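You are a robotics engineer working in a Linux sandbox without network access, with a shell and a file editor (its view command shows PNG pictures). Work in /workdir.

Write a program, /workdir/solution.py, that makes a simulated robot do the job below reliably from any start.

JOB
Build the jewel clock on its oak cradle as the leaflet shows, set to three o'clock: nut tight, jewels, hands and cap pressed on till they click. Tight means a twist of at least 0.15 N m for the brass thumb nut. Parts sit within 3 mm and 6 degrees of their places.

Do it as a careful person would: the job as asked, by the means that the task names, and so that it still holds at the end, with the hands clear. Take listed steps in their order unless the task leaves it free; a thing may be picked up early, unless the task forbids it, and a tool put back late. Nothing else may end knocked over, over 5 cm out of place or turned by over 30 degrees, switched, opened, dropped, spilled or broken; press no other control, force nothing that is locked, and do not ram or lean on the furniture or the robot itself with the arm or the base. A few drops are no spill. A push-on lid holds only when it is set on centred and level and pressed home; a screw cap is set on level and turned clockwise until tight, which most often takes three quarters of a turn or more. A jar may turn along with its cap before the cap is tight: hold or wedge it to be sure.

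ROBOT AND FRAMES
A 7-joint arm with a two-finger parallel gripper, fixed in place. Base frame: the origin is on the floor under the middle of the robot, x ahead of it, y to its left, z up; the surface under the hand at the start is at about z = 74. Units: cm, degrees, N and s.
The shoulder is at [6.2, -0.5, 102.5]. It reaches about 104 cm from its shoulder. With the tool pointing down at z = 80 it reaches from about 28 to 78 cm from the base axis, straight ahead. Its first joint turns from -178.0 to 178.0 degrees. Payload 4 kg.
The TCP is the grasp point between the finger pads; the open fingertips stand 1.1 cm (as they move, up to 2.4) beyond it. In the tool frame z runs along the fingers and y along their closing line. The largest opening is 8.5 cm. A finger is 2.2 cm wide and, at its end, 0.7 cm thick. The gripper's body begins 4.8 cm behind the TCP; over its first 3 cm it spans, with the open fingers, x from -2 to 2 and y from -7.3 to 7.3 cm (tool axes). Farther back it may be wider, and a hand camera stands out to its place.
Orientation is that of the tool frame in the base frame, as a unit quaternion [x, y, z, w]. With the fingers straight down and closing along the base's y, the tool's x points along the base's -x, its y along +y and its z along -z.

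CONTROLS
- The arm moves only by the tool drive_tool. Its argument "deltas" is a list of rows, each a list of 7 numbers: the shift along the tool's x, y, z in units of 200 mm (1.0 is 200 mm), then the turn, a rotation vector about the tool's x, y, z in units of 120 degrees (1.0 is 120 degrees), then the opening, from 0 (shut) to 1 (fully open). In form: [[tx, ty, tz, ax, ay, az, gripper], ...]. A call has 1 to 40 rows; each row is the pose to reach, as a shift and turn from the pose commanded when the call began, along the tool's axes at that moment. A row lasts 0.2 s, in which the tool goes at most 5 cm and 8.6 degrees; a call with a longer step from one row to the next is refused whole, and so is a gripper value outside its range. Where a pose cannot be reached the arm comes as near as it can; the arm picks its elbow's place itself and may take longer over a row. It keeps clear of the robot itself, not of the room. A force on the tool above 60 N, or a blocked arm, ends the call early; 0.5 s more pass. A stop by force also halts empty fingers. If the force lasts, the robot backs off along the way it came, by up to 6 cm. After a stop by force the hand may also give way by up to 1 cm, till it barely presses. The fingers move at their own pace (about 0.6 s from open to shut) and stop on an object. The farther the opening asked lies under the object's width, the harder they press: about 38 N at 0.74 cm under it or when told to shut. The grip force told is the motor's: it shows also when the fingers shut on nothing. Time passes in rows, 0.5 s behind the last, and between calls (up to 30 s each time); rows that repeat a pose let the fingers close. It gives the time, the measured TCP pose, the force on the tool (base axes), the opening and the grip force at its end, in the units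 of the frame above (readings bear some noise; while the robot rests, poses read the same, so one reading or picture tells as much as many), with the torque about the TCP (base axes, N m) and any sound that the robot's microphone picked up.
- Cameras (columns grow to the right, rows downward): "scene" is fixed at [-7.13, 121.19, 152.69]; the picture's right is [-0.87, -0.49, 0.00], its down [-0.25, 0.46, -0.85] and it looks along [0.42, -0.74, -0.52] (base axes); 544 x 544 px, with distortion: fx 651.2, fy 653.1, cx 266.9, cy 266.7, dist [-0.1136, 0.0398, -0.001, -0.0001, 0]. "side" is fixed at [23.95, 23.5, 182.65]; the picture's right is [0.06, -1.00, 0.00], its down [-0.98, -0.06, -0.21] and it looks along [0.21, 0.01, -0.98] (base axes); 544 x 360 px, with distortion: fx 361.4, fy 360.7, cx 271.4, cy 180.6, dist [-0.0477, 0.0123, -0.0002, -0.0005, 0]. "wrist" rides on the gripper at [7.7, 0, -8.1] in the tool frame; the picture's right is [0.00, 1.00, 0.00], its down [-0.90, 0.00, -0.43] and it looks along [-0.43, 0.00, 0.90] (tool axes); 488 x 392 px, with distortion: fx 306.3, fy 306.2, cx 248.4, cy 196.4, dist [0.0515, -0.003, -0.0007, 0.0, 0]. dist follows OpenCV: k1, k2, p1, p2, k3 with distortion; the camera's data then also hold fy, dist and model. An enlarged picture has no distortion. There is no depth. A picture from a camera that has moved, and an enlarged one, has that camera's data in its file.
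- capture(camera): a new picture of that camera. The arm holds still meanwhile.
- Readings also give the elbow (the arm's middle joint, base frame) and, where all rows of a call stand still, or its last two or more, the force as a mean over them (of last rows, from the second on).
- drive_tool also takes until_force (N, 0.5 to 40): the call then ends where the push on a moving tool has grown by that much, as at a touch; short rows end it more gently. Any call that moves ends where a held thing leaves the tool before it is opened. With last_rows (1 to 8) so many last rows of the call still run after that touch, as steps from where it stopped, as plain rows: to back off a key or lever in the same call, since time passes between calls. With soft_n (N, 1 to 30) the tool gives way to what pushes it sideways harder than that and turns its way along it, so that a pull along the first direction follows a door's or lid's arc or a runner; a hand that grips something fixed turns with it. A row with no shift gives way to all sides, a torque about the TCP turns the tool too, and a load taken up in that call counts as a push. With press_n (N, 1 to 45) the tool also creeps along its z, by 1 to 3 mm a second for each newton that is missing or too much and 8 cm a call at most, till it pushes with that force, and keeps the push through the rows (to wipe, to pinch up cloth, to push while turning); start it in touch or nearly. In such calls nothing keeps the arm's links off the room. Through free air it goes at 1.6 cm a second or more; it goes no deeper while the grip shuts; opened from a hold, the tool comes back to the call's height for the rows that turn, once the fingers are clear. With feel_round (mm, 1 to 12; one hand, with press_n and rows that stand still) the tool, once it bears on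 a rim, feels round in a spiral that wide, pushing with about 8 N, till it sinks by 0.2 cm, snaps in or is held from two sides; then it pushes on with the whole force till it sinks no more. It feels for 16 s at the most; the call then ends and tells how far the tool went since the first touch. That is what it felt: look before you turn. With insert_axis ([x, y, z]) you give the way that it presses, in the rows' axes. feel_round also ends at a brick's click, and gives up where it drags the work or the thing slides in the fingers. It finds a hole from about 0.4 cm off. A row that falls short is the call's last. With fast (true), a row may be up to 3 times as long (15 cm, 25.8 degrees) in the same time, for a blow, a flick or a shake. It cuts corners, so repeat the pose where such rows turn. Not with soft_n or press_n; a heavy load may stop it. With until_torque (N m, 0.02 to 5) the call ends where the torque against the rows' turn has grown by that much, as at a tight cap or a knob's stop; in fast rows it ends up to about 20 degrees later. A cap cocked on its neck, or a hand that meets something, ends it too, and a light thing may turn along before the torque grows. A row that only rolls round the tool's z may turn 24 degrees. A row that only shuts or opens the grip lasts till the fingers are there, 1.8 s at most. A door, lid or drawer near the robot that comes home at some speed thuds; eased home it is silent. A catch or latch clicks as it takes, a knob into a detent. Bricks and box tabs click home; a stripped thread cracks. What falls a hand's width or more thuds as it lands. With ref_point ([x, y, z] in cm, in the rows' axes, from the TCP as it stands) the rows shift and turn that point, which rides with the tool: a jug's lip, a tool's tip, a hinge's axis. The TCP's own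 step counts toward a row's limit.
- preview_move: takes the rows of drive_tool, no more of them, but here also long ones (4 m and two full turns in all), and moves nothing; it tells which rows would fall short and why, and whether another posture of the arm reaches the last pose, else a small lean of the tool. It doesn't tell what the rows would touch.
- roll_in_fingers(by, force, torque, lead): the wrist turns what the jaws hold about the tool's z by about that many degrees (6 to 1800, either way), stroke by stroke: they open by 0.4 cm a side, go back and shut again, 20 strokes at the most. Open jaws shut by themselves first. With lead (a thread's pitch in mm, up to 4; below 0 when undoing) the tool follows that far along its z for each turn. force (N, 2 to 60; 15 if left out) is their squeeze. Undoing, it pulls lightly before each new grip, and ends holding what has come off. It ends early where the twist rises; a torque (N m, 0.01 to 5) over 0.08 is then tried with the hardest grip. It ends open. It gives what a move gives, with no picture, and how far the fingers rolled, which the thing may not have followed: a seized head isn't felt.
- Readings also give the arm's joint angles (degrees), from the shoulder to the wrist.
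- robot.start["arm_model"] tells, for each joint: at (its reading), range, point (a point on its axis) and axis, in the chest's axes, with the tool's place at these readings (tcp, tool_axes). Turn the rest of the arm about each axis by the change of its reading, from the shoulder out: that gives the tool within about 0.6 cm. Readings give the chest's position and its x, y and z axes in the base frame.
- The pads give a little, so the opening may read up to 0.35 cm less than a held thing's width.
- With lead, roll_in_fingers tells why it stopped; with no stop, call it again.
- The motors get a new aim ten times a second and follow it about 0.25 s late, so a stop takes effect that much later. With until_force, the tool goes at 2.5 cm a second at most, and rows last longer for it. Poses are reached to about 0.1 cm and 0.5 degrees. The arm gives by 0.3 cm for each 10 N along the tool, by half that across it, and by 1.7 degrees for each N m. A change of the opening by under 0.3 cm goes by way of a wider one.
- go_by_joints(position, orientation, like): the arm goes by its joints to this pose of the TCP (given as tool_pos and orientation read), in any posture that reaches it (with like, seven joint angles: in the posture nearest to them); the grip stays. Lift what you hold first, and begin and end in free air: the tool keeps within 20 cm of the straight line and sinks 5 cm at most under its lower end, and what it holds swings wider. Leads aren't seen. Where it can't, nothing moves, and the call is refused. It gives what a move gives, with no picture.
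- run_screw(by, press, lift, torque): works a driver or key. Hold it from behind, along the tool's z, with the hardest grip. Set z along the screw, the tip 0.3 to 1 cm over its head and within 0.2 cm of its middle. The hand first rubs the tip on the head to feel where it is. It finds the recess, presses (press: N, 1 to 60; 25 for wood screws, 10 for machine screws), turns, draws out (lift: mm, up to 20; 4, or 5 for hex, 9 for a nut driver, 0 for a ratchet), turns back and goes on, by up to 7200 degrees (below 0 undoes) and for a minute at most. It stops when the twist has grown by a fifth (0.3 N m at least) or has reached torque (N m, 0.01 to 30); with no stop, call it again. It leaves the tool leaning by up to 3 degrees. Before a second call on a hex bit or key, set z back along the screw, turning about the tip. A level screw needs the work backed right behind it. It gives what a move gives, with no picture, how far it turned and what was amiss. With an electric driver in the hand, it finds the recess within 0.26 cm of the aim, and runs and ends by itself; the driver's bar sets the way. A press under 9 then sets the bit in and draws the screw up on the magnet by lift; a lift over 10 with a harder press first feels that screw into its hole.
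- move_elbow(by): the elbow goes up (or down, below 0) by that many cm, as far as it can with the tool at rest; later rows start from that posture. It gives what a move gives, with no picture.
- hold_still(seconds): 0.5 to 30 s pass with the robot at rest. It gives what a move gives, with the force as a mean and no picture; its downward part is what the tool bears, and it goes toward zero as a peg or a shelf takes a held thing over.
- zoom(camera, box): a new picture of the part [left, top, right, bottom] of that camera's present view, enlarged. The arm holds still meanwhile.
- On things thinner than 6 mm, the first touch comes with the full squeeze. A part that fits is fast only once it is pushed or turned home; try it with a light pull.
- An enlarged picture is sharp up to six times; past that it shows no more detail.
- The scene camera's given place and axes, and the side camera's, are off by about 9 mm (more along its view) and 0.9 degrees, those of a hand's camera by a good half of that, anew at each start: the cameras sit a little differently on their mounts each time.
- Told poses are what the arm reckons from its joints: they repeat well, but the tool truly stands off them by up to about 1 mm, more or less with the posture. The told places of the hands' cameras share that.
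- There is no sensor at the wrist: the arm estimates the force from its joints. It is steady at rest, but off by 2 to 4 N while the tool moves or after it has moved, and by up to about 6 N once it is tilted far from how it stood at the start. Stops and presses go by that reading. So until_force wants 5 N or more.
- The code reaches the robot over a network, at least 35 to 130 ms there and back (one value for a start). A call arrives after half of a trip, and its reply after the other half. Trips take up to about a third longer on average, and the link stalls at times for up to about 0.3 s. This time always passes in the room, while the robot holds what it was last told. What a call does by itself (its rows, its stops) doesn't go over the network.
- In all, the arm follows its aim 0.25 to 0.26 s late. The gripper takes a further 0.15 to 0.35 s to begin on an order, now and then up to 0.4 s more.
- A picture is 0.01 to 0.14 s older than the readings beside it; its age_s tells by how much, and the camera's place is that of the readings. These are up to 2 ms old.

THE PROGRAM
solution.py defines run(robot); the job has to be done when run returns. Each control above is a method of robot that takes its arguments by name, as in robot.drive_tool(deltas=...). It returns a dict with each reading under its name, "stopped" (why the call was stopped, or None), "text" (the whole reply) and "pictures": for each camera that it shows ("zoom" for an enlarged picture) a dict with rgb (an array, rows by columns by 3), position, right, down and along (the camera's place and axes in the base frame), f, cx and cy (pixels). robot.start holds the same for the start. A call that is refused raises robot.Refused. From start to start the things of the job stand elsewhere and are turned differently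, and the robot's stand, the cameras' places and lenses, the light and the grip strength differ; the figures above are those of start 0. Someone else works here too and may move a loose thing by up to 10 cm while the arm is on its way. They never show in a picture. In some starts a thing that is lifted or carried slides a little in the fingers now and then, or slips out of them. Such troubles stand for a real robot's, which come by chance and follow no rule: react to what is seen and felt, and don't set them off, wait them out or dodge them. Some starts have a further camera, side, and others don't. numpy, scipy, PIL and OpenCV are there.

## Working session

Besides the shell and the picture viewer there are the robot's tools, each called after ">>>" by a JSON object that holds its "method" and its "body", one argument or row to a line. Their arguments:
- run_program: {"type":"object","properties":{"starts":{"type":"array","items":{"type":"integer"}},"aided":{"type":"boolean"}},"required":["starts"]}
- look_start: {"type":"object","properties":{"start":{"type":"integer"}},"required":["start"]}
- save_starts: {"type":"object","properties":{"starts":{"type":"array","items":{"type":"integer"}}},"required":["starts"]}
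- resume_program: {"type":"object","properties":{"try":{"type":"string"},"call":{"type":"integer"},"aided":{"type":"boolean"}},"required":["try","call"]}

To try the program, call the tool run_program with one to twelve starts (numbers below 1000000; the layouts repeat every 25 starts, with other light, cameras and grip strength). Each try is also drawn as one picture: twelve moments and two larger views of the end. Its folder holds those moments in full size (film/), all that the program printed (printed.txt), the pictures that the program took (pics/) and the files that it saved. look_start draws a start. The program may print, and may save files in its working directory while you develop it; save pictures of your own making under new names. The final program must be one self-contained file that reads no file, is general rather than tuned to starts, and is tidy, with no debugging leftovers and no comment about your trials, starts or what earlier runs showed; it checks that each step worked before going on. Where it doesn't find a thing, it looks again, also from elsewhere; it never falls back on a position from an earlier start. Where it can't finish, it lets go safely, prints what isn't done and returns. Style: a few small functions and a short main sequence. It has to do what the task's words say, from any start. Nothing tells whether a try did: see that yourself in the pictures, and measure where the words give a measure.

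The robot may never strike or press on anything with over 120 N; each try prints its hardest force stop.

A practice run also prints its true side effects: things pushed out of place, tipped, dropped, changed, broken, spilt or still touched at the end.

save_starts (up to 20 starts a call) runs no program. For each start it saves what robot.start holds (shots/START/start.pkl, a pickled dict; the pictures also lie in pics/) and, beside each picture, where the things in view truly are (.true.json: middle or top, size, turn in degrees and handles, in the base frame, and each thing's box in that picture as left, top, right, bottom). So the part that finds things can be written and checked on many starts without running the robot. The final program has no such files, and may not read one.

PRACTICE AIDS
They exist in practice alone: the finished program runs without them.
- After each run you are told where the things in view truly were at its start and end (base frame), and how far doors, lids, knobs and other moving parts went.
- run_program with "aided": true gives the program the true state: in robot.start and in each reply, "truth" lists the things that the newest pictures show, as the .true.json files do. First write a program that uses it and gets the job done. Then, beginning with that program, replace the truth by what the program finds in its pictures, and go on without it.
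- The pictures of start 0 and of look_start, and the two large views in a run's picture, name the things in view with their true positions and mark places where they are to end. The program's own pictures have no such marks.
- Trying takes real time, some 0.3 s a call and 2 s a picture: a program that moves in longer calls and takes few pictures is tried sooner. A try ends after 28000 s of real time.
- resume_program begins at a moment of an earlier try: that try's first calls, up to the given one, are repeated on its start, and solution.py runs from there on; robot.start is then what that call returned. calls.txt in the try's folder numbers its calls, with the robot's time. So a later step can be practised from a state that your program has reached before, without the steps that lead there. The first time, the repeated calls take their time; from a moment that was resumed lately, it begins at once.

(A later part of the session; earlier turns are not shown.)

```bash
cd /workdir && cat src/d_arm.py src/e_setup.py src/f_survey.py src/g_parts.py
```

```text
# ---------------------------------------------------------------- the arm

class Trouble(Exception):
    """A step did not work."""


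SHOULDER = np.array([6.0, 0.0, 102.5])
UPPER_ARM, FOREARM, WRIST_TO_TCP, FULL_OPENING = 42.1, 31.4, 31.0, 8.5


def azimuth(point):
    return bearing(point - SHOULDER)


def pointing(at, heading, lean=0.0):
    """A downward tool pose with the camera on the side of heading and the fingers leaning that way."""
    return pose(at, heading * Z) @ pose(turn=-lean * Y) @ pose(turn=180 * X)


def tilt_and_heading(T):
    """The tool's tilt from straight down, and its heading counted from the direction away from the robot."""
    tilt = swing(-Z, T[:3, 2])
    return tilt, wrap(bearing(apply(pose(turn=-tilt), T[:3, 0])) - azimuth(T[:3, 3]))


def reachable(T):
    """Whether the arm gets to this pose, elbow up, with room to its joint limits."""
    line = apply(T, -WRIST_TO_TCP * Z) - SHOULDER
    length = norm(line)
    if not 28 < length < 72.3 or abs(tilt_and_heading(T)[1]) > 160:
        return False
    along = (length ** 2 + UPPER_ARM ** 2 - FOREARM ** 2) / (2 * length)
    elbow = unit(line) * along + unit(np.cross(line, np.cross(Z, line))) * np.sqrt(UPPER_ARM ** 2 - along ** 2)
    return norm(swing(unit(line - elbow), T[:3, 2])) < 108


def line_to(start, goal, step=4.6):
    """Poses along the straight line; the hand turns the way that keeps the wrist off its limit."""
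    (tilt0, heading0), (tilt1, heading1) = tilt_and_heading(start), tilt_and_heading(goal)
    first, last = azimuth(start[:3, 3]), azimuth(goal[:3, 3])
    turn, line = heading1 - heading0 + wrap(last - first), (goal - start)[:3, 3]
    count = int(max(norm(line) / step, np.hypot(turn, norm(tilt1 - tilt0)) / 7.0)) + 1
    return [nudged(pointing(start[:3, 3] + k * line, first + heading0 + k * turn), turn=tilt0 + k * (tilt1 - tilt0))
            for k in np.arange(1, count + 1) / count]


class Arm:
    def __init__(self, robot):
        self.robot, self.reply, self.opening, self.settled = robot, robot.start, FULL_OPENING, 0
        self.at = self.reading()
        self.mount, self.fix = inv(self.at) @ camera_pose(robot.start["pictures"]["wrist"]), np.eye(4)
        self.clicks = 0  # the catches heard to take, less those heard to let go

    def reading(self):
        return pose(self.reply["tool_pos"], Rotation.from_quat(self.reply["orientation"]).as_rotvec(degrees=True))

    @property
    def width(self):
        return self.reply["grip_width"]

    def ask(self, control, **arguments):
        try:
            reply = getattr(self.robot, control)(**arguments)
        except self.robot.Refused as refusal:
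            raise Trouble(f"the robot refused a call ({refusal})") from refusal
        heard = " ".join(line for line in reply["text"].splitlines() if line.startswith("heard"))
        self.clicks += heard.count("snap") - heard.count("pop")
        return reply

    def note(self, reply, meant=None, in_touch=False):
        """Keeps track of the commanded pose: readings are noisy, so in free air they only trim it."""
        self.reply = reply
        told = self.reading()
        if meant is not None and in_touch and not reply["stopped"]:
            self.at = meant
        elif meant is None or reply["stopped"] or norm((told - meant)[:3, 3]) > 0.3 or norm(turn_of(told @ inv(meant))) > 1.2:
            self.at, self.settled = told, 1
        else:
            self.settled += 1
            gain = max(0.15, 1 / self.settled)
            self.at = nudged(meant, gain * (told - meant)[:3, 3], gain * turn_of(told @ inv(meant)))

    def send(self, steps, meant, **options):
        """Drives through (shift, turn) steps in the tool's axes; returns whether a touch ended the call."""
        rows = [[*map(float, shift / 20), *map(float, turn / 120), float(self.opening / FULL_OPENING)] for shift, turn in steps]
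        reply = self.ask("drive_tool", deltas=rows, **options)
        if not options and not reply["stopped"] and norm(reply["tool_pos"] - meant[:3, 3]) > 0.2:
            reply = self.ask("drive_tool", deltas=[[0] * 6 + rows[-1][6:]])  # lets the arm catch up
        self.note(reply, None if "press_n" in options else meant, bool(options))
        if "left the tool" in reply["text"]:
            raise Trouble("it slipped out of the fingers")
        if reply["stopped"] and not options:
            raise Trouble(f"the arm was stopped ({reply['stopped']})")
        return bool(reply["stopped"])

    def drive(self, poses, **options):
        steps = [inv(self.at) @ T for T in poses]
        return self.send([(S[:3, 3], turn_of(S)) for S in steps], poses[-1], **options)

    def move(self, *goals, step=4.6, **options):
        poses = [T for start, goal in zip((self.at, *goals), goals) for T in line_to(start, goal, step)]
        while poses:
            turned = [k for k, T in enumerate(poses[:40]) if norm(turn_of(inv(self.at) @ T)) > 165]
            count = turned[0] if turned else 40
            if self.drive(poses[:count], **options):
                return True
            poses = poses[count:]
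        return False

    def roll(self, angle, step=23.0, **options):
        """Turns about the fingers' line, clockwise when they point down."""
        angles = np.linspace(0, angle, int(abs(angle) / step) + 2)[1:]
        return self.send([(0 * Z, a * Z) for a in angles], self.at @ pose(turn=angle * Z), **options)

    def grip(self, opening):
        self.opening = opening
        self.drive([self.at] * 2)

    def unwind(self, goal):
        """Goes by the joints to the plain elbow-up posture."""
        like = [azimuth(goal[:3, 3]), 20, 0, 85, 0, 70, tilt_and_heading(goal)[1]]
        self.note(self.ask("go_by_joints", position=goal[:3, 3].tolist(), like=[float(a) for a in like],
                           orientation=Rotation.from_matrix(goal[:3, :3]).as_quat().tolist()))

    def raise_elbow(self):
        if abs(self.reply["joint angles"][2]) > 35:
            self.note(self.ask("move_elbow", by=20))

    def picture(self, point=None, half=None):
        """A picture reaching half cm above and below the point, or the whole view."""
        wrist = self.robot.start["pictures"]["wrist"]
        size = np.array(wrist["rgb"].shape[1::-1], float)
        middle, reach = size / 2, size / 2
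        if point is not None:
            q = apply(inv(self.at @ self.mount @ self.fix), point)
            reach = reach * np.clip(half / q[2] * wrist["f"] / reach[1], 1 / 6, 1)
            middle = np.clip(q[:2] / q[2] * wrist["f"] + (wrist["cx"], wrist["cy"]), reach, size - reach)
        reply = self.ask("zoom", camera="wrist", box=[*map(float, middle - reach), *map(float, middle + reach)])
        view = View(reply["pictures"]["zoom"], self.mount, self.fix, self.width)
        if self.fix[0, 3]:  # once calibrated, a picture tells the tool's pose better than a reading
            self.at = nudged(self.at, 0.6 * (view.tool - self.at)[:3, 3], 0.3 * turn_of(view.tool @ inv(self.at)))
            self.settled = 5
        return view

    def viewpoint(self, point, distance, heading=0.0, lean=0.0, aside=0.0, slant=18.0):
        """A pose from which the camera sees the point, slant degrees off the fingers' line and aside cm to one side."""
        sight = distance * np.array([-np.sin(np.radians(slant)), 0, np.cos(np.radians(slant))]) + aside * Y
        for extra in range(0, 50, 5):
            T = nudged(pointing(point, azimuth(point) + heading, lean), turn=-extra * toward(azimuth(point) + 90))
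            T = T @ pose(-sight - (self.mount @ self.fix)[:3, 3])
            if reachable(T):
                return T
        raise Trouble("a place is out of sight")


# ---------------------------------------------------------------- getting to know the bench

def overhead(arm, point, height):
    """A whole picture taken straight down, with the point in its upper part, clear of the fingers."""
    lean = np.degrees(np.arccos(arm.mount[2, 2]))
    inward = min(norm((point - SHOULDER)[:2]) - 0.27 * height, 70)
    spot = np.r_[SHOULDER[:2], point[2] + height] + inward * toward(azimuth(point))
    return pointing(spot, azimuth(point), lean) @ pose(-arm.mount[:3, 3])


def find_cradle(arm):
    """Looks down where the scene camera points, then around there, until the cradle shows."""
    scene, top = arm.robot.start["pictures"]["scene"], 77.5
    middle = scene["position"] + scene["along"] * (top - scene["position"][2]) / scene["along"][2]
    for k, (turn, radius) in enumerate([(5, 60), (30, 60), (-20, 60), (5, 45), (5, 75), (55, 60), (-45, 60)]):
        spot = np.r_[SHOULDER[:2], top] + radius * toward(azimuth(middle) + turn)
        (arm.move if k else arm.unwind)(overhead(arm, spot, 45))
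        view = arm.picture()
        guesses = search([view], CRADLE, [pose(spot, yaw * Z) for yaw in range(0, 360, 3)], 20)
        rough = best_fit([view], CRADLE, guesses[:8], LEVEL)
        if support([view], CRADLE, rough)[0] > 0.45:
            return rough
    raise Trouble("the cradle is not to be seen")


def feel_height(arm, point):
    """Touches a level surface near the point with shut fingers and returns its height."""
    arm.opening = 0
    above = pointing(point + (fingertip(0) + 0.7) * Z, azimuth(point))
    arm.move(nudged(above, 3 * Z), above)
    if not arm.move(nudged(above, -1.3 * Z), step=0.1, until_force=6):
        raise Trouble("the cradle's top was not felt")
    height = arm.picture().tool[2, 3] - fingertip(0)
    arm.move(nudged(above, 6 * Z))
    return height


def calibrate(arm, cradle):
    """Fits the camera's true seat on the hand and the cradle's pose to views of the pocket from all round."""
    views, matches, mounts = [], [], []
    for distance, heading, lean, aside in [(30, 0, 0, 11), (30, 0, 0, -11), (19, 0, 0, 0), (21, 80, 0, 0),
                                           (21, -80, 0, 0), (23, 0, 22, 0)]:
        arm.move(arm.viewpoint(cradle[:3, 3], distance, heading, lean, aside))
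        view = arm.picture(apply(cradle, 0.8 * X), 6)
        guesses = [nudged(cradle, turn=yaw * Z) for yaw in (-2, 0, 2)]
        seen = best_fit([view], POCKET, search([view], POCKET, guesses, 2.5), LEVEL)
        if support([view], POCKET, seen)[0] > 0.5:
            points, pixels, normals, _, offsets, strengths = view.match(POCKET, seen, 2)
            matches.append((apply(inv(seen), points), pixels + normals * offsets[:, None], normals * strengths[:, None]))
            views.append(view)
            mounts.append(inv(arm.reading()) @ view.told)
    if len(views) < 5:
        raise Trouble("the cradle's pocket does not show clearly")

    def misses(x):
        for view in views:
            view.camera = view.told @ pose(x[:3], x[3:6])
        T = nudged(cradle, x[6:9], x[9] * Z)
        return np.concatenate([((v.project(apply(T, p)) - at) * n).sum(1) for v, (p, at, n) in zip(views, matches)])

    mean = np.mean(mounts, 0)
    arm.mount = pose(mean[:3, 3], turn_of(mean))
    x = least_squares(misses, np.zeros(10), loss="soft_l1").x
    trace("calibrated", x, np.std(misses(x)))
    rise = feel_height(arm, apply(nudged(cradle, x[6:9], x[9] * Z), -6 * X)) - cradle[2, 3]
    x = np.insert(least_squares(lambda x: misses(np.insert(x, 8, rise)), np.delete(x, 8), loss="soft_l1").x, 8, rise)
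    arm.fix = pose(x[:3], x[3:6])
    trace("calibrated", x, np.std(misses(x)))
    return nudged(cradle, x[6:9], x[9] * Z)


# ---------------------------------------------------------------- the survey: where each kind of part may lie

PER_CM = 6
PLAN = np.stack(np.meshgrid(np.arange(-22, 24, 1 / PER_CM), np.arange(-57, 57, 1 / PER_CM), BOARD_Z + 0.7, indexing="ij"), -1)[:, :, 0]
ON_CLOCK = (abs(PLAN[..., 0] - 1) < 10.5) & (abs(PLAN[..., 1]) < 9.5)
PLAN[ON_CLOCK, 2] = 1.3
ON_BOARD = (abs(PLAN[..., 0]) < 14) & (abs(abs(PLAN[..., 1]) - 25) < 13)
WOOD = np.array([0.86, 0.725, 0.51])
HUES = {"red": 33, "orange": 56, "yellow": 89, "green": 140, "blue": -73, "purple": -42}


def blurred(image, cm):
    return cv2.GaussianBlur(image, (0, 0), cm * PER_CM)


def all_round(image, radius):
    """For each spot, the values at twelve places round it, in rising order."""
    image = blurred(image, 0.1 * radius)
    return np.sort([np.roll(image, np.round(toward(a)[:2] * radius * PER_CM).astype(int), (0, 1)) for a in range(0, 360, 30)], 0)


def stands_out(image, radius, around):
    return blurred(image, 0.45 * radius) - all_round(image, around)[-3]


def tint(lab, hue, spread=12):
    return norm(lab[..., 1:]) * np.exp(-0.5 * (wrap(np.degrees(np.arctan2(lab[..., 2], lab[..., 1])) - hue) / spread) ** 2)


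def likenesses(lab):
    """For each kind of part, how much each spot of a plan view looks like it; 1 is a good match."""
    light, colour = lab[..., 0], norm(lab[..., 1:])
    rubber = np.exp(-(norm((lab - np.float32([46, 33, 26])) * np.float32([0.5, 1, 1])) / 17) ** 2)
    jewels = {name: stands_out(tint(lab, hue), 1, 1.9) / 45 for name, hue in HUES.items()}
    peaks = {name: cv2.dilate(likeness, np.ones((PER_CM + 1,) * 2)) for name, likeness in jewels.items()}
    return {**{name: jewels[name] * (peaks[name] == np.max([*peaks.values()], 0)) for name in HUES},
            "cap": stands_out(tint(lab, 5, 15), 0.7, 1.5) / 35,
            "ring": stands_out(rubber, 1.2, 2.1) / 0.7,
            "washer": stands_out(light - 2 * colour, 1.2, 2.2) / 45,
            "nut": np.minimum(stands_out(-light, 0.3, 0.85), blurred(tint(lab, 92, 20), 0.7) - 12) / 25,
            "hand": np.minimum(stands_out(-light, 0.7, 1.6), stands_out(-light - 2 * colour, 0.7, 1.6)) / 35,
            "movement": stands_out(-light - colour, 2.6, 5) / 45,
            "face": all_round(tint(lab, -40, 25), 4.6)[3] / 18}


def plan_view(view, cradle):
    """The picture laid flat on the bench in the cradle's frame, white-balanced on the board, and where it holds."""
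    pixels = view.project(apply(cradle, PLAN)).astype(np.float32)
    finger_row = view.project(apply(view.tool, [1.3, 4, 1.3]))[1]
    seen = (pixels > 8).all(-1) & (pixels < (view.size[0] - 8, finger_row - 8)).all(-1)
    rgb = cv2.remap(view.rgb, pixels[..., 0], pixels[..., 1], cv2.INTER_LINEAR, borderMode=cv2.BORDER_REPLICATE).astype(np.float32)
    rgb *= WOOD / np.median(rgb[ON_BOARD & seen], 0)
    return cv2.cvtColor(rgb.clip(0, 1), cv2.COLOR_RGB2Lab), seen


class Survey:
    """Maps of the likeness to each kind of part over the bench."""

    def __init__(self, arm, cradle):
        self.arm, self.cradle, self.maps, self.rounds = arm, cradle, {}, 0
        x, y = PLAN[..., 0], PLAN[..., 1]
        self.open = (x > -20.5) & ((x < 20.5) | (abs(y) > 25)) & ((y < 42) | (x < 0))

    def look(self, spots):
        self.arm.opening = FULL_OPENING
        self.arm.move(nudged(self.arm.at, max(0, self.cradle[2, 3] + 15 - self.arm.at[2, 3]) * Z))
        fresh, covered = {}, False
        for spot in spots:
            self.arm.move(overhead(self.arm, spot, 42))
            lab, seen = plan_view(self.arm.picture(), self.cradle)
            covered = covered | seen
            for kind, likeness in likenesses(lab).items():
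                fresh[kind] = np.maximum(fresh.get(kind, 0), likeness * seen * self.open)
        self.maps = {kind: np.where(covered, fresh[kind], self.maps.get(kind, 0)) for kind in fresh}

    def look_everywhere(self):
        """Each round looks from other places, so that glare and shadows move."""
        shift = 6 * toward(130 * self.rounds) * (self.rounds > 0)
        self.rounds += 1
        self.look([apply(self.cradle, shift + (x, y, BOARD_Z)) for x, y in [(8, 0), (8, 32), (-11, 32), (-11, 0), (-11, -32), (8, -32)]])

    def near(self, point, radius):
        return norm((apply(self.cradle, PLAN) - point)[..., :2]) < radius

    def forget(self, point, radius):
        near = self.near(point, radius)
        for likeness in self.maps.values():
            likeness[near] = 0

    def expect(self, kind, point):
        self.maps[kind] = np.maximum(self.maps[kind], blurred(self.near(point, 0.5) * 6.0, 0.4))

    def spots(self, kind, least, lost_at=None):
        """The likely places of a kind of part, best first; those on the clock count only when a part has been lost."""
        likeness = self.maps[kind]
        peak = (likeness == cv2.dilate(likeness, np.ones((3 * PER_CM + 1,) * 2))) & (likeness > least)
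        if lost_at is None:
            peak &= ~ON_CLOCK
        places = apply(self.cradle, PLAN[peak])
        remote = 0 if lost_at is None else norm((places - lost_at)[:, :2]) / 25
        return places[np.argsort(remote - likeness[peak])]


# ---------------------------------------------------------------- the parts, in the leaflet's order

@dataclass(eq=False)
class Part:
    name: str
    kind: str            # which map of the survey shows it
    shape: Shape
    turns: list          # the ways it may lie
    seat: np.ndarray     # its place in the clock's frame
    mark: Shape          # what shows that place while the part hangs over it
    entry: float         # how far above its seat it comes free
    width: float         # across the round side that the fingers take
    side: tuple          # from where to where that side reaches, along the part's axis
    keep: float          # the fingers stay above this height of the part while they fit it
    folds: int = 0       # in how many turns about its axis it looks much the same; 0 if its turn is free
    short: float = 0     # how far above its seat it is let go
    shut: float = 0      # the opening asked while it is held
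    straddle: float = 0  # the opening with which the fingertips press on its top
    clicks: bool = False

    @property
    def middle(self):
        return np.mean(self.side) * Z

    @property
    def radius(self):
        return norm(self.shape.corners[:, :2]).max()

    @property
    def corners(self):
        """The shape's corners and the middle of its foot."""
        return np.r_[self.shape.corners, [0 * Z]]


def turns(yaws, *tilts):
    return [pose(turn=yaw * Z) @ pose(turn=tilt) for tilt in tilts for yaw in yaws]


def propped(yaws):
    return [tilt @ T for T in turns(yaws, 0 * X) for tilt in turns([0], 0 * X, 15 * X, -15 * X, 15 * Y, -15 * Y)]


FLAT = turns([0], 0 * X) + turns(range(0, 360, 15), 25 * Y, 90 * Y)
TUMBLED = turns([0], 0 * X, 180 * X) + turns(range(0, 360, 15), 90 * Y)
STREWN = turns(range(0, 360, 6), 0 * X, -18 * Y, 90 * X, -90 * X, 172 * Y)

PARTS = [
    Part("movement", "movement", MOVEMENT, propped(range(0, 90, 6)) + turns(range(0, 360, 6), 90 * X), pose(-2 * Z), POCKET,
         entry=2.0, width=0.8, side=(2.5, 4.6), keep=2.5, folds=4, straddle=1.3),
    Part("rubber ring", "ring", RING, FLAT, pose(-0.4 * Z), BARE_SHAFT,
         entry=5.6, width=2.35, side=(-0.3, 0.4), keep=-0.3, short=0.75, shut=1.8, straddle=1.2),
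    Part("face", "face", FACE, propped(range(0, 30, 3)), pose(), None,
         entry=5.2, width=4.4, side=(0.75, 1.6), keep=0.75, folds=12, straddle=1.5),
    Part("washer", "washer", WASHER, FLAT, pose(1.6 * Z), SHAFT_IN_BOSS,
         entry=3.6, width=2.75, side=(-0.3, 0.4), keep=-0.3, short=0.75, straddle=1.2),
    Part("nut", "nut", NUT, FLAT, pose(2.0 * Z), SHAFT_IN_BOSS,
         entry=3.2, width=2.35, side=(0, 0.8), keep=0.1, short=0.5, straddle=1.2),
    *[Part(f"{colour} jewel at {hour or 12}", colour, JEWEL, TUMBLED, pose(SOCKETS[hour]), FACE,
           entry=0.5, width=2.0, side=(0.15, 1.24), keep=0.6, clicks=True) for hour, colour in enumerate(2 * list(HUES))],
    Part("hour hand", "hand", HOUR, STREWN, pose(2.95 * Z, -90 * Z), SHAFT_IN_NUT,
         entry=2.3, width=1.6, side=(0.1, 0.85), keep=0.2, folds=1, straddle=0.75, clicks=True),
    Part("minute hand", "hand", MINUTE, STREWN, pose(3.85 * Z), SHAFT_IN_NUT,
         entry=1.4, width=1.6, side=(0.1, 0.85), keep=0.2, folds=1, straddle=0.55, clicks=True),
    Part("cap", "cap", CAP, TUMBLED, pose(4.8 * Z), SHAFT_IN_NUT,
         entry=0.5, width=1.35, side=(0, 0.95), keep=0.15, clicks=True),
]
```

```bash
cd /workdir && cat src/h_bench.py src/i_grasp.py
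```

```text
# ---------------------------------------------------------------- the bench: what stands in the hand's way

SLACK = 1.3  # how much wider than a part the fingers open to take it
FURNITURE = np.array([(-99, 99, -99, 99, BENCH_Z), (-16, 16, -40, 40, BOARD_Z), (0, 99, 42.5, 99, 4.5),
                      (-99, 99, -99, -58, 99)])  # table, board, tray and wall: x and y from and to, and the top
CRADLE_BLOCK = np.array([(-9.2, 11.2, -9.2, 9.2, 0)])
BULK = {"face": [(9.2, 0.6), (2.3, 1.6)], "movement": [(3.4, 1.6), (0.6, 7.2)], "ring": [(1.2, 0.4)], "washer": [(1.4, 0.4)],
        "nut": [(1.2, 0.8)], "hand": [(0.8, 0.9)], "cap": [(0.7, 1.3)], **{colour: [(1.0, 1.7)] for colour in HUES}}


def hand_points(width, slack=SLACK):
    """Points on the fingers, open and shut on this width, then points that keep the rest of the hand 1 cm clear."""
    tip, near = fingertip(width), width / 2
    pads = [(x, s * y, z) for x in (-1.1, -0.55, 0, 0.55, 1.1) for s in (-1, 1)
            for y, z in [(near, tip), (near + 0.7, tip), (near + slack / 2 + 0.75, tip - 0.05), (near + slack / 2 + 1.7, tip - 1.5)]]
    links = [(x, s * y, z) for x in (-2.6, 0, 2.6) for s in (-1, 1) for y, z in [(near + 4.5, -1), (1.5, -1), (7.5, -4), (4, -4)]]
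    body = [r * toward(a) + z * Z for r, z in [(4.8, -7), (5, -12), (5.5, -18), (5.5, -26), (6, -33)] for a in range(0, 360, 45)]
    fittings = [(x, y, z) for x, z in [(10.2, -8), (7.5, -6), (-7, -8), (9, -16)] for y in (-2.5, 2.5)]
    return np.array(pads), np.array(links + body + fittings)


def gaps_to_blocks(points, blocks):
    x, y, z = np.moveaxis(points, -1, 0)[..., None]
    x0, x1, y0, y1, top = blocks.T
    return np.maximum(np.max([x0 - x, x - x1, y0 - y, y - y1], 0) - 0.1, z - top)


class Bench:
    """What is known of the bench: the clock so far, the loose parts and the part in the fingers."""

    def __init__(self, arm):
        self.arm = arm
        self.frame = self.clock = calibrate(arm, find_cradle(arm))
        self.survey = Survey(arm, self.frame)
        self.survey.look_everywhere()
        self.todo = list(PARTS)
        self.part = self.held = None  # the part in the fingers and its pose in the tool's frame
        self.lost_at = None

    def seat(self, part):
        return self.clock @ part.seat

    def has(self, shape):
        return any(part.shape is shape and part not in self.todo for part in PARTS)

    def posts(self, own=()):
        """All but the thing at the points own, as upright cylinders in the base frame: x, y, radius and top."""
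        things = [(apply(self.clock, (9.9, y, 0)), [(0.4, 1.5)]) for y in (-1.45, 1.45)]
        things += [(self.seat(part)[:3, 3], BULK[part.kind]) for part in PARTS if part not in self.todo]
        things += [(apply(self.clock, socket), [(1.1, 0.45)]) for socket in SOCKETS if self.has(FACE)]
        for kind in dict.fromkeys(part.kind for part in self.todo):
            count, rise = {"face": (1, 0.5), "movement": (1, 0), "ring": (1, 1.3), "washer": (1, 1.3)}.get(kind, (4, 0))
            things += [(spot + (rise - 0.7) * Z, np.add(BULK[kind], (0.1, 0))) for spot in self.survey.spots(kind, 0.45)[:count]
                       if all(norm((spot - point)[:2]) > 1.2 for point in own)]
        things += [(apply(self.frame, (-11.5, y, BOARD_Z)), [(0.4, 1.8)]) for y in (24.5, 30.5)]  # the ring's and washer's pegs
        return np.array([(*foot[:2], radius, foot[2] + height) for foot, bulk in things for radius, height in bulk])

    def gaps(self, points, posts):
        """Roughly how far each point is from the nearest thing."""
        local = apply(inv(self.frame), points)
        x, y, z = np.moveaxis(local, -1, 0)[..., None]
        leaflet = np.max([20.5 + 0.45 * z - x, abs(y) - 29, z - 26], 0)
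        rounds = np.maximum(norm(points[..., None, :2] - posts[:, :2]) - posts[:, 2] - 0.2, points[..., 2:] - posts[:, 3])
        cradle = gaps_to_blocks(apply(inv(self.clock), points), CRADLE_BLOCK)
        return np.concatenate([gaps_to_blocks(local, FURNITURE), cradle, rounds, leaflet], -1).min(-1)

    def aloft(self, T):
        """The pose raised till the hand and its load pass over everything: low, but high near the shaft and the tray."""
        pads, rest = hand_points(max(self.arm.width, self.arm.opening if self.part is None else 0))
        load = apply(self.held, self.part.corners) if self.part else pads
        points = apply(T, np.r_[pads, rest + 0.5 * Z, load])
        local = apply(inv(self.frame), points)
        shaft = self.clock[:3, 3:].T if self.has(MOVEMENT) else self.survey.spots("movement", 0.45)[:1]
        tall = (norm(points[:, None, :2] - shaft[:, :2]) < 4).any(1) | (local[:, 0] > -3) & (local[:, 1] > 39.5)
        return nudged(T, max(0, (np.where(tall, 6.4 + 0.6 * self.has(CAP), 3.2) - local[:, 2]).max()) * Z)

    def rise(self):
        self.arm.move(self.aloft(self.arm.at))

    def travel(self, goal):
        """Up, across and down to the goal."""
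        if abs(self.arm.reply["joint angles"][2]) > 35:
            self.rise()
            self.arm.raise_elbow()
        start = self.aloft(self.arm.at)
        path = [start] + line_to(start, self.aloft(goal), 4.0)
        heights = np.array([self.aloft(T)[2, 3] for T in path])
        heights[:-1] = np.maximum(heights[:-1], heights[1:])
        heights[1:] = np.maximum(heights[1:], heights[:-1])
        heights = np.minimum(np.maximum.accumulate(heights), np.maximum.accumulate(heights[::-1])[::-1])
        path = [nudged(T, (height - T[2, 3]) * Z) for T, height in zip(path, heights)]
        self.arm.move(path[0], *path, path[-1], goal)

    def look_at(self, point, half):
        """Two enlarged pictures of a place, from either side."""
        distance, views = max(22, 2.6 * half), []
        for aside in (-distance / 4, distance / 4):
            self.travel(self.arm.viewpoint(point, distance, aside=aside))
            views.append(self.arm.picture(point, half))
        return views


# ---------------------------------------------------------------- finding things

def tilt_of(T):
    return np.degrees(np.arccos(np.clip(T[2, 2], -1, 1)))


def lowest(part, T):
    return apply(T, part.corners)[:, 2].min()


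def is_dark(views, T):
    """Whether a hand's hub and blade are darker than what lies around them."""
    points = apply(T, [(0, 0, 0.45), (1.8, 0, 0.07), (2.8, 0, 0.07)])
    shares = [np.median([view.lab[v, u, 0] for u, v in view.project(points).clip(0, view.size - 1).astype(int)])
              / np.median(view.lab[..., 0]) for view in views]
    trace("dark", np.array(shares))
    return min(shares) < 0.6


def recognise(views, bench, part, spot):
    """The part's pose near the spot, or None if the pictures show something else."""
    fits = []
    for shape in (HOUR, MINUTE) if part.kind == "hand" else (part.shape,):
        guesses = []
        for turn in part.turns:
            T = pose(turn=turn_of(bench.frame)) @ turn
            centre = apply(T, min(part.middle[2], 1) * Z)
            guesses.append(nudged(T, np.r_[(spot - centre)[:2], spot[2] - 0.9 - apply(T, shape.corners)[:, 2].min()]))
        T = best_fit(views, shape, search(views, shape, guesses, 1.5 + 0.3 * min(part.radius, 7), 1.4)[:12])
        T = best_fit(views, shape, [T @ pose(turn=360 * k / max(part.folds, 1) * Z) for k in range(max(part.folds, 1))])
        fits.append((*support(views, shape, T)[::-1], shape, T))
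    _, share, shape, T = max(fits, key=lambda fit: fit[0])
    trace("recognise", part.name, share, shape is part.shape, rel(shown(views, shape, T), bench.frame))
    if shape is part.shape and share > 0.45 and (part.kind != "hand" or is_dark(views, T)):
        return settle(views, bench, part, T)
    return None


def settle(views, bench, part, T):
    """A part that lies nearly level lies quite level: on the table, the board, a peg, the cradle or the face."""
    rest = round(tilt_of(T) / 90) * 90
    if abs(tilt_of(T) - rest) < (4 if part.folds else 9):
        T = nudged(T, turn=swing(T[:3, 2], unit(T[:3, 2] * ((1, 1, 0) if rest == 90 else Z))))
        rise = min(bench.frame[2, 3] + np.array([BENCH_Z, BOARD_Z, BOARD_Z + 1, -0.4, 0, 0.6]) - lowest(part, T), key=abs)
        if abs(rise) < 0.45:
            T = refine(views, part.shape, nudged(T, rise * Z), SLIDE)
    return T


def find(bench, part):
    """Tries the likely places in turn, and looks over the bench again when they fail."""
    for _ in range(3):
        tried = [bench.seat(other)[:3, 3] for other in PARTS if other.kind == part.kind and other not in bench.todo]
        for _ in range(6):
            spots = [s for s in bench.survey.spots(part.kind, 0.25, bench.lost_at) if all(norm((s - t)[:2]) > 1.5 for t in tried)]
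            if not spots:
                break
            views = bench.look_at(spots[0] + (part.shape is MOVEMENT) * 2 * Z, min(part.radius + 2.2, 12.5))
            T = recognise(views, bench, part, spots[0])
            if T is not None:
                bench.lost_at = None
                return T
            tried.append(spots[0])
            bench.survey.look(spots[:1])
        bench.survey.look_everywhere()
        bench.lost_at = bench.clock[:3, 3]
    raise Trouble("it is nowhere to be seen")


def find_clock(bench):
    """Finds the cradle, or the face on it, again after it may have been moved."""
    shape, folds = (FACE, 12) if bench.has(FACE) else (CRADLE, 1)
    views = bench.look_at(bench.clock[:3, 3], 15)
    T, _ = track(views, shape, [bench.clock @ pose(turn=yaw * Z) for yaw in range(0, 360 // folds, 3)], 11, SLIDE)
    T = best_fit(views, shape, [T @ pose(turn=360 * k / folds * Z) for k in range(folds)], SLIDE)
    trace("clock", support(views, shape, T)[0], rel(T, bench.clock))
    if support(views, shape, T)[0] > 0.4 and (norm((T - bench.clock)[:3, 3]) > 0.25 or norm(turn_of(inv(bench.clock) @ T)) > 1):
        bench.clock = T


# ---------------------------------------------------------------- choosing a hold

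LEANS = (-35, 55)  # how far the hand can lean, with its camera underneath and on top
SHIFTS = np.array([(x, 0, z) for x in np.arange(-1.5, 1.6, 0.25) for z in np.arange(-0.4, 1.3, 0.05)])


def lean_of(T):
    return np.degrees(np.arctan2(T[2, 0], -T[2, 2]))


def approaches(bench, T):
    """The ways to come at a part from above: cost, and the tool's heading and angle in the part's frame."""
    level = np.cross(T[:3, 2], Z) if 5 < tilt_of(T) < 175 else bench.frame[:3, 1]
    for heading in bearing(level @ T[:3, :3]) + np.arange(0, 360, 15):
        for angle in range(-180, 180, 5):
            tool = T @ pointing((0, 0, 0), heading, angle)
            if abs(tool[2, 1]) < 0.25 and LEANS[0] - 1 < lean_of(tool) < LEANS[1] + 1 and reachable(tool @ pose(-3 * Z)):
                yield abs(tilt_and_heading(tool)[1]) / 150 + 2 * abs(tool[2, 1]) + abs(lean_of(tool)) / 100, heading, angle


def hold_at(bench, part, T, posts, heading, angle, up, keep):
    """The best hold from one direction whose fingers stay above keep along up: its cost and the tool in the part's frame."""
    G, tip = pointing(part.middle, heading, angle) @ pose(-fingertip(part.width) * Z), fingertip(part.width)
    pads, rest = hand_points(part.width)
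    pads = pads + SHIFTS[:, None]
    line = apply(inv(G), np.linspace(*part.side, 15)[:, None] * Z) - SHIFTS[:, None]
    inside = np.minimum(1.1 - abs(line[..., 0]), tip - line[..., 2] + 0.15 * abs(np.cos(np.radians(angle))))
    contact = (inside / 0.3).clip(0, 1).mean(1)
    clash = np.maximum(0.12 - bench.gaps(apply(T @ G, pads), posts).min(1), keep - (apply(G, pads) @ up).min(1))
    own = apply(inv(G), part.shape.points[::2]) if part.folds else np.zeros((1, 3))
    own = own[abs(abs(own[:, 1]) - part.width / 2 - 0.8) < 0.7] - SHIFTS[:, None]
    clash = np.maximum(clash, 0.12 + np.minimum(1.1 - abs(own[..., 0]), tip - own[..., 2]).max(1, initial=-1))
    cost = 3 * (1 - contact) + 10 * (0.3 - contact).clip(0) + 20 * clash.clip(0) + 0.4 * abs(SHIFTS[:, 0])
    G = G @ pose(SHIFTS[cost.argmin()])
    return cost.min() + 3 * max(0, -bench.gaps(apply(T @ G, rest), posts).min()), G


def best_hold(bench, part, T, options, limit):
    """Picks among (cost, heading, angle, up, keep) options; returns the tool's pose in the part's frame, or None, and up."""
    posts, best = bench.posts(apply(T, np.r_[part.shape.points[::3], [part.middle]])), (limit, None, None)
    for extra, *option in sorted(options, key=lambda option: option[0]):
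        if extra > best[0] - 0.5:
            break
        cost, G = hold_at(bench, part, T, posts, *option)
        if cost < 4.5 and cost + extra < best[0] and reachable(T @ G) and reachable(nudged(T @ G, 7 * Z)):
            best = (cost + extra, G, option[2]); note = cost, extra, option[:2], lean_of(T @ G), tilt_and_heading(T @ G)[1]
    trace("hold", *(note if best[1] is not None else ["none"]))
    return best[1:]


def plan_fitting(bench, part, T):
    """A hold in which the part can go straight to its seat, or None."""
    options = []
    for cost, heading, angle in approaches(bench, T):
        if abs(angle) <= 30:
            tool = bench.seat(part) @ pointing(3 * Z, heading, angle)
            if not part.folds:
                options.append((cost + abs(angle) / 15, heading, angle, Z, part.keep))
            elif reachable(tool) and reachable(nudged(tool, 8 * Z)):
                options.append((cost + abs(angle) / 15 + abs(tilt_and_heading(tool)[1]) / 150, heading, angle, Z, part.keep))
    return best_hold(bench, part, T, options, 7)[0]


def plan_turning(bench, part, T):
    """A hold in which the part can be set down upright, or else on its side, and its direction that will then be up."""
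    options = []
    for cost, heading, angle in approaches(bench, T):
        for rest, more in [(0, 0), (90, 4), (-90, 4), (180, 8)]:
            lean = np.clip(wrap(angle - rest), *LEANS)
            askew = abs(wrap(angle - rest - lean))
            up = (pointing(0 * Z, heading, angle) @ inv(pointing(0 * Z, 0, lean)))[:3, 2]
            floor = (part.corners @ up).min()
            if askew <= 15 and (rest == 0 or floor > -max(1.6, part.width * 0.8) or part.shape is MOVEMENT):
                options.append((cost + more + askew / 8 + abs(lean) / 60, heading, angle, up, floor + 0.1))
    return best_hold(bench, part, T, options, 16)


# ---------------------------------------------------------------- taking and setting down

def pick(bench, part, T, G):
    """Looks once more from just above, takes the part and lifts it."""
    arm = bench.arm
    arm.opening = part.width + SLACK
    bench.travel(nudged(T @ G, 5 * Z))
    view = arm.picture(apply(T, part.middle), min(part.radius + 1.2, 7))
    seen, share = track([view], part.shape, [T], 0.6, SLIDE if part.folds or tilt_of(T) % 180 > 5 else SLIDE[:5] + (99,))
    trace("above", share, rel(seen, T), rel(view.tool, arm.at))
    if share < 0.38:
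        raise Trouble("it has been moved")
    arm.move(nudged(seen @ G, 2.2 * Z))
    if arm.move(seen @ G, step=0.5, until_force=9) and arm.at[2, 3] > (seen @ G)[2, 3] + 0.25:
        raise Trouble("the fingers met something")
    held = inv(arm.at) @ seen
    arm.grip(part.shut)
    trace("grip", arm.width, arm.reply["gripper_force"])
    if abs(arm.width - part.width + 0.05) > 0.35:
        arm.grip(part.width + SLACK)
        raise Trouble("the fingers missed it")
    bench.part, bench.held = part, nudged(held, -apply(held, part.middle)[1] * Y)
    bench.survey.forget(apply(seen, part.middle), 1.5 if part.kind == "hand" else part.radius + 0.6)
    arm.move(nudged(arm.at, 2.5 * Z), step=1)


def let_go(bench, slack):
    """Eases any push and opens the fingers a little."""
    arm = bench.arm
    if norm((arm.reading() - arm.at)[:3, 3]) > 0.12:
        arm.move(arm.reading())
    arm.grip(arm.width + slack)
    bench.part = bench.held = None


def free_spot(bench, lean):
    """The tool's pose that stands its load on a clear part of the board, where the hand can lean either way."""
    part, posts, best = bench.part, bench.posts(), (-np.inf, None)
    for x in range(-12, 13, 2):
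        for y in (*range(-36, -12, 2), *range(14, 37, 2)):
            spot = apply(bench.frame, (x, y, BOARD_Z))
            tool = pointing(spot, azimuth(spot), lean)
            T = tool @ bench.held
            tool = nudged(tool, np.r_[(spot - apply(T, part.middle))[:2], spot[2] - lowest(part, T)])
            room = min((norm(posts[:, :2] - spot[:2]) - posts[:, 2]).min(), abs(y) - 9.5, 17 - abs(x), 41 - abs(y)) - part.radius
            clash = -bench.gaps(apply(tool, hand_points(part.width)[1]), posts).clip(max=0).min()
            worth = min(room, 4) - 2 * clash - abs(norm((spot - SHOULDER)[:2]) - 50) / 5 - norm((tool - bench.arm.at)[:3, 3]) / 50
            if worth > best[0] and reachable(tool) and reachable(nudged(tool, 8 * Z)):
                best = worth, tool
    trace("spot", best[0], lean, rel(best[1], bench.frame)[:3])
    return best[1]


def set_down(bench, up=Z):
    """Stands the held part on the board, with its direction up as nearly upward as the hand can lean."""
    arm, part = bench.arm, bench.part
    up = bench.held[:3, :3] @ up
    tool = free_spot(bench, np.clip(np.degrees(np.arctan2(up[0], -up[2])), *LEANS))
    spot = apply(tool @ bench.held, part.middle)
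    bench.travel(nudged(tool, 1.3 * Z))
    arm.move(nudged(tool, -0.1 * Z), step=0.25, until_force=6); say(arm, "down")
    let_go(bench, SLACK)
    bench.survey.expect(part.kind, spot)
    arm.move(nudged(arm.at, 2.5 * Z), step=1.5)
```

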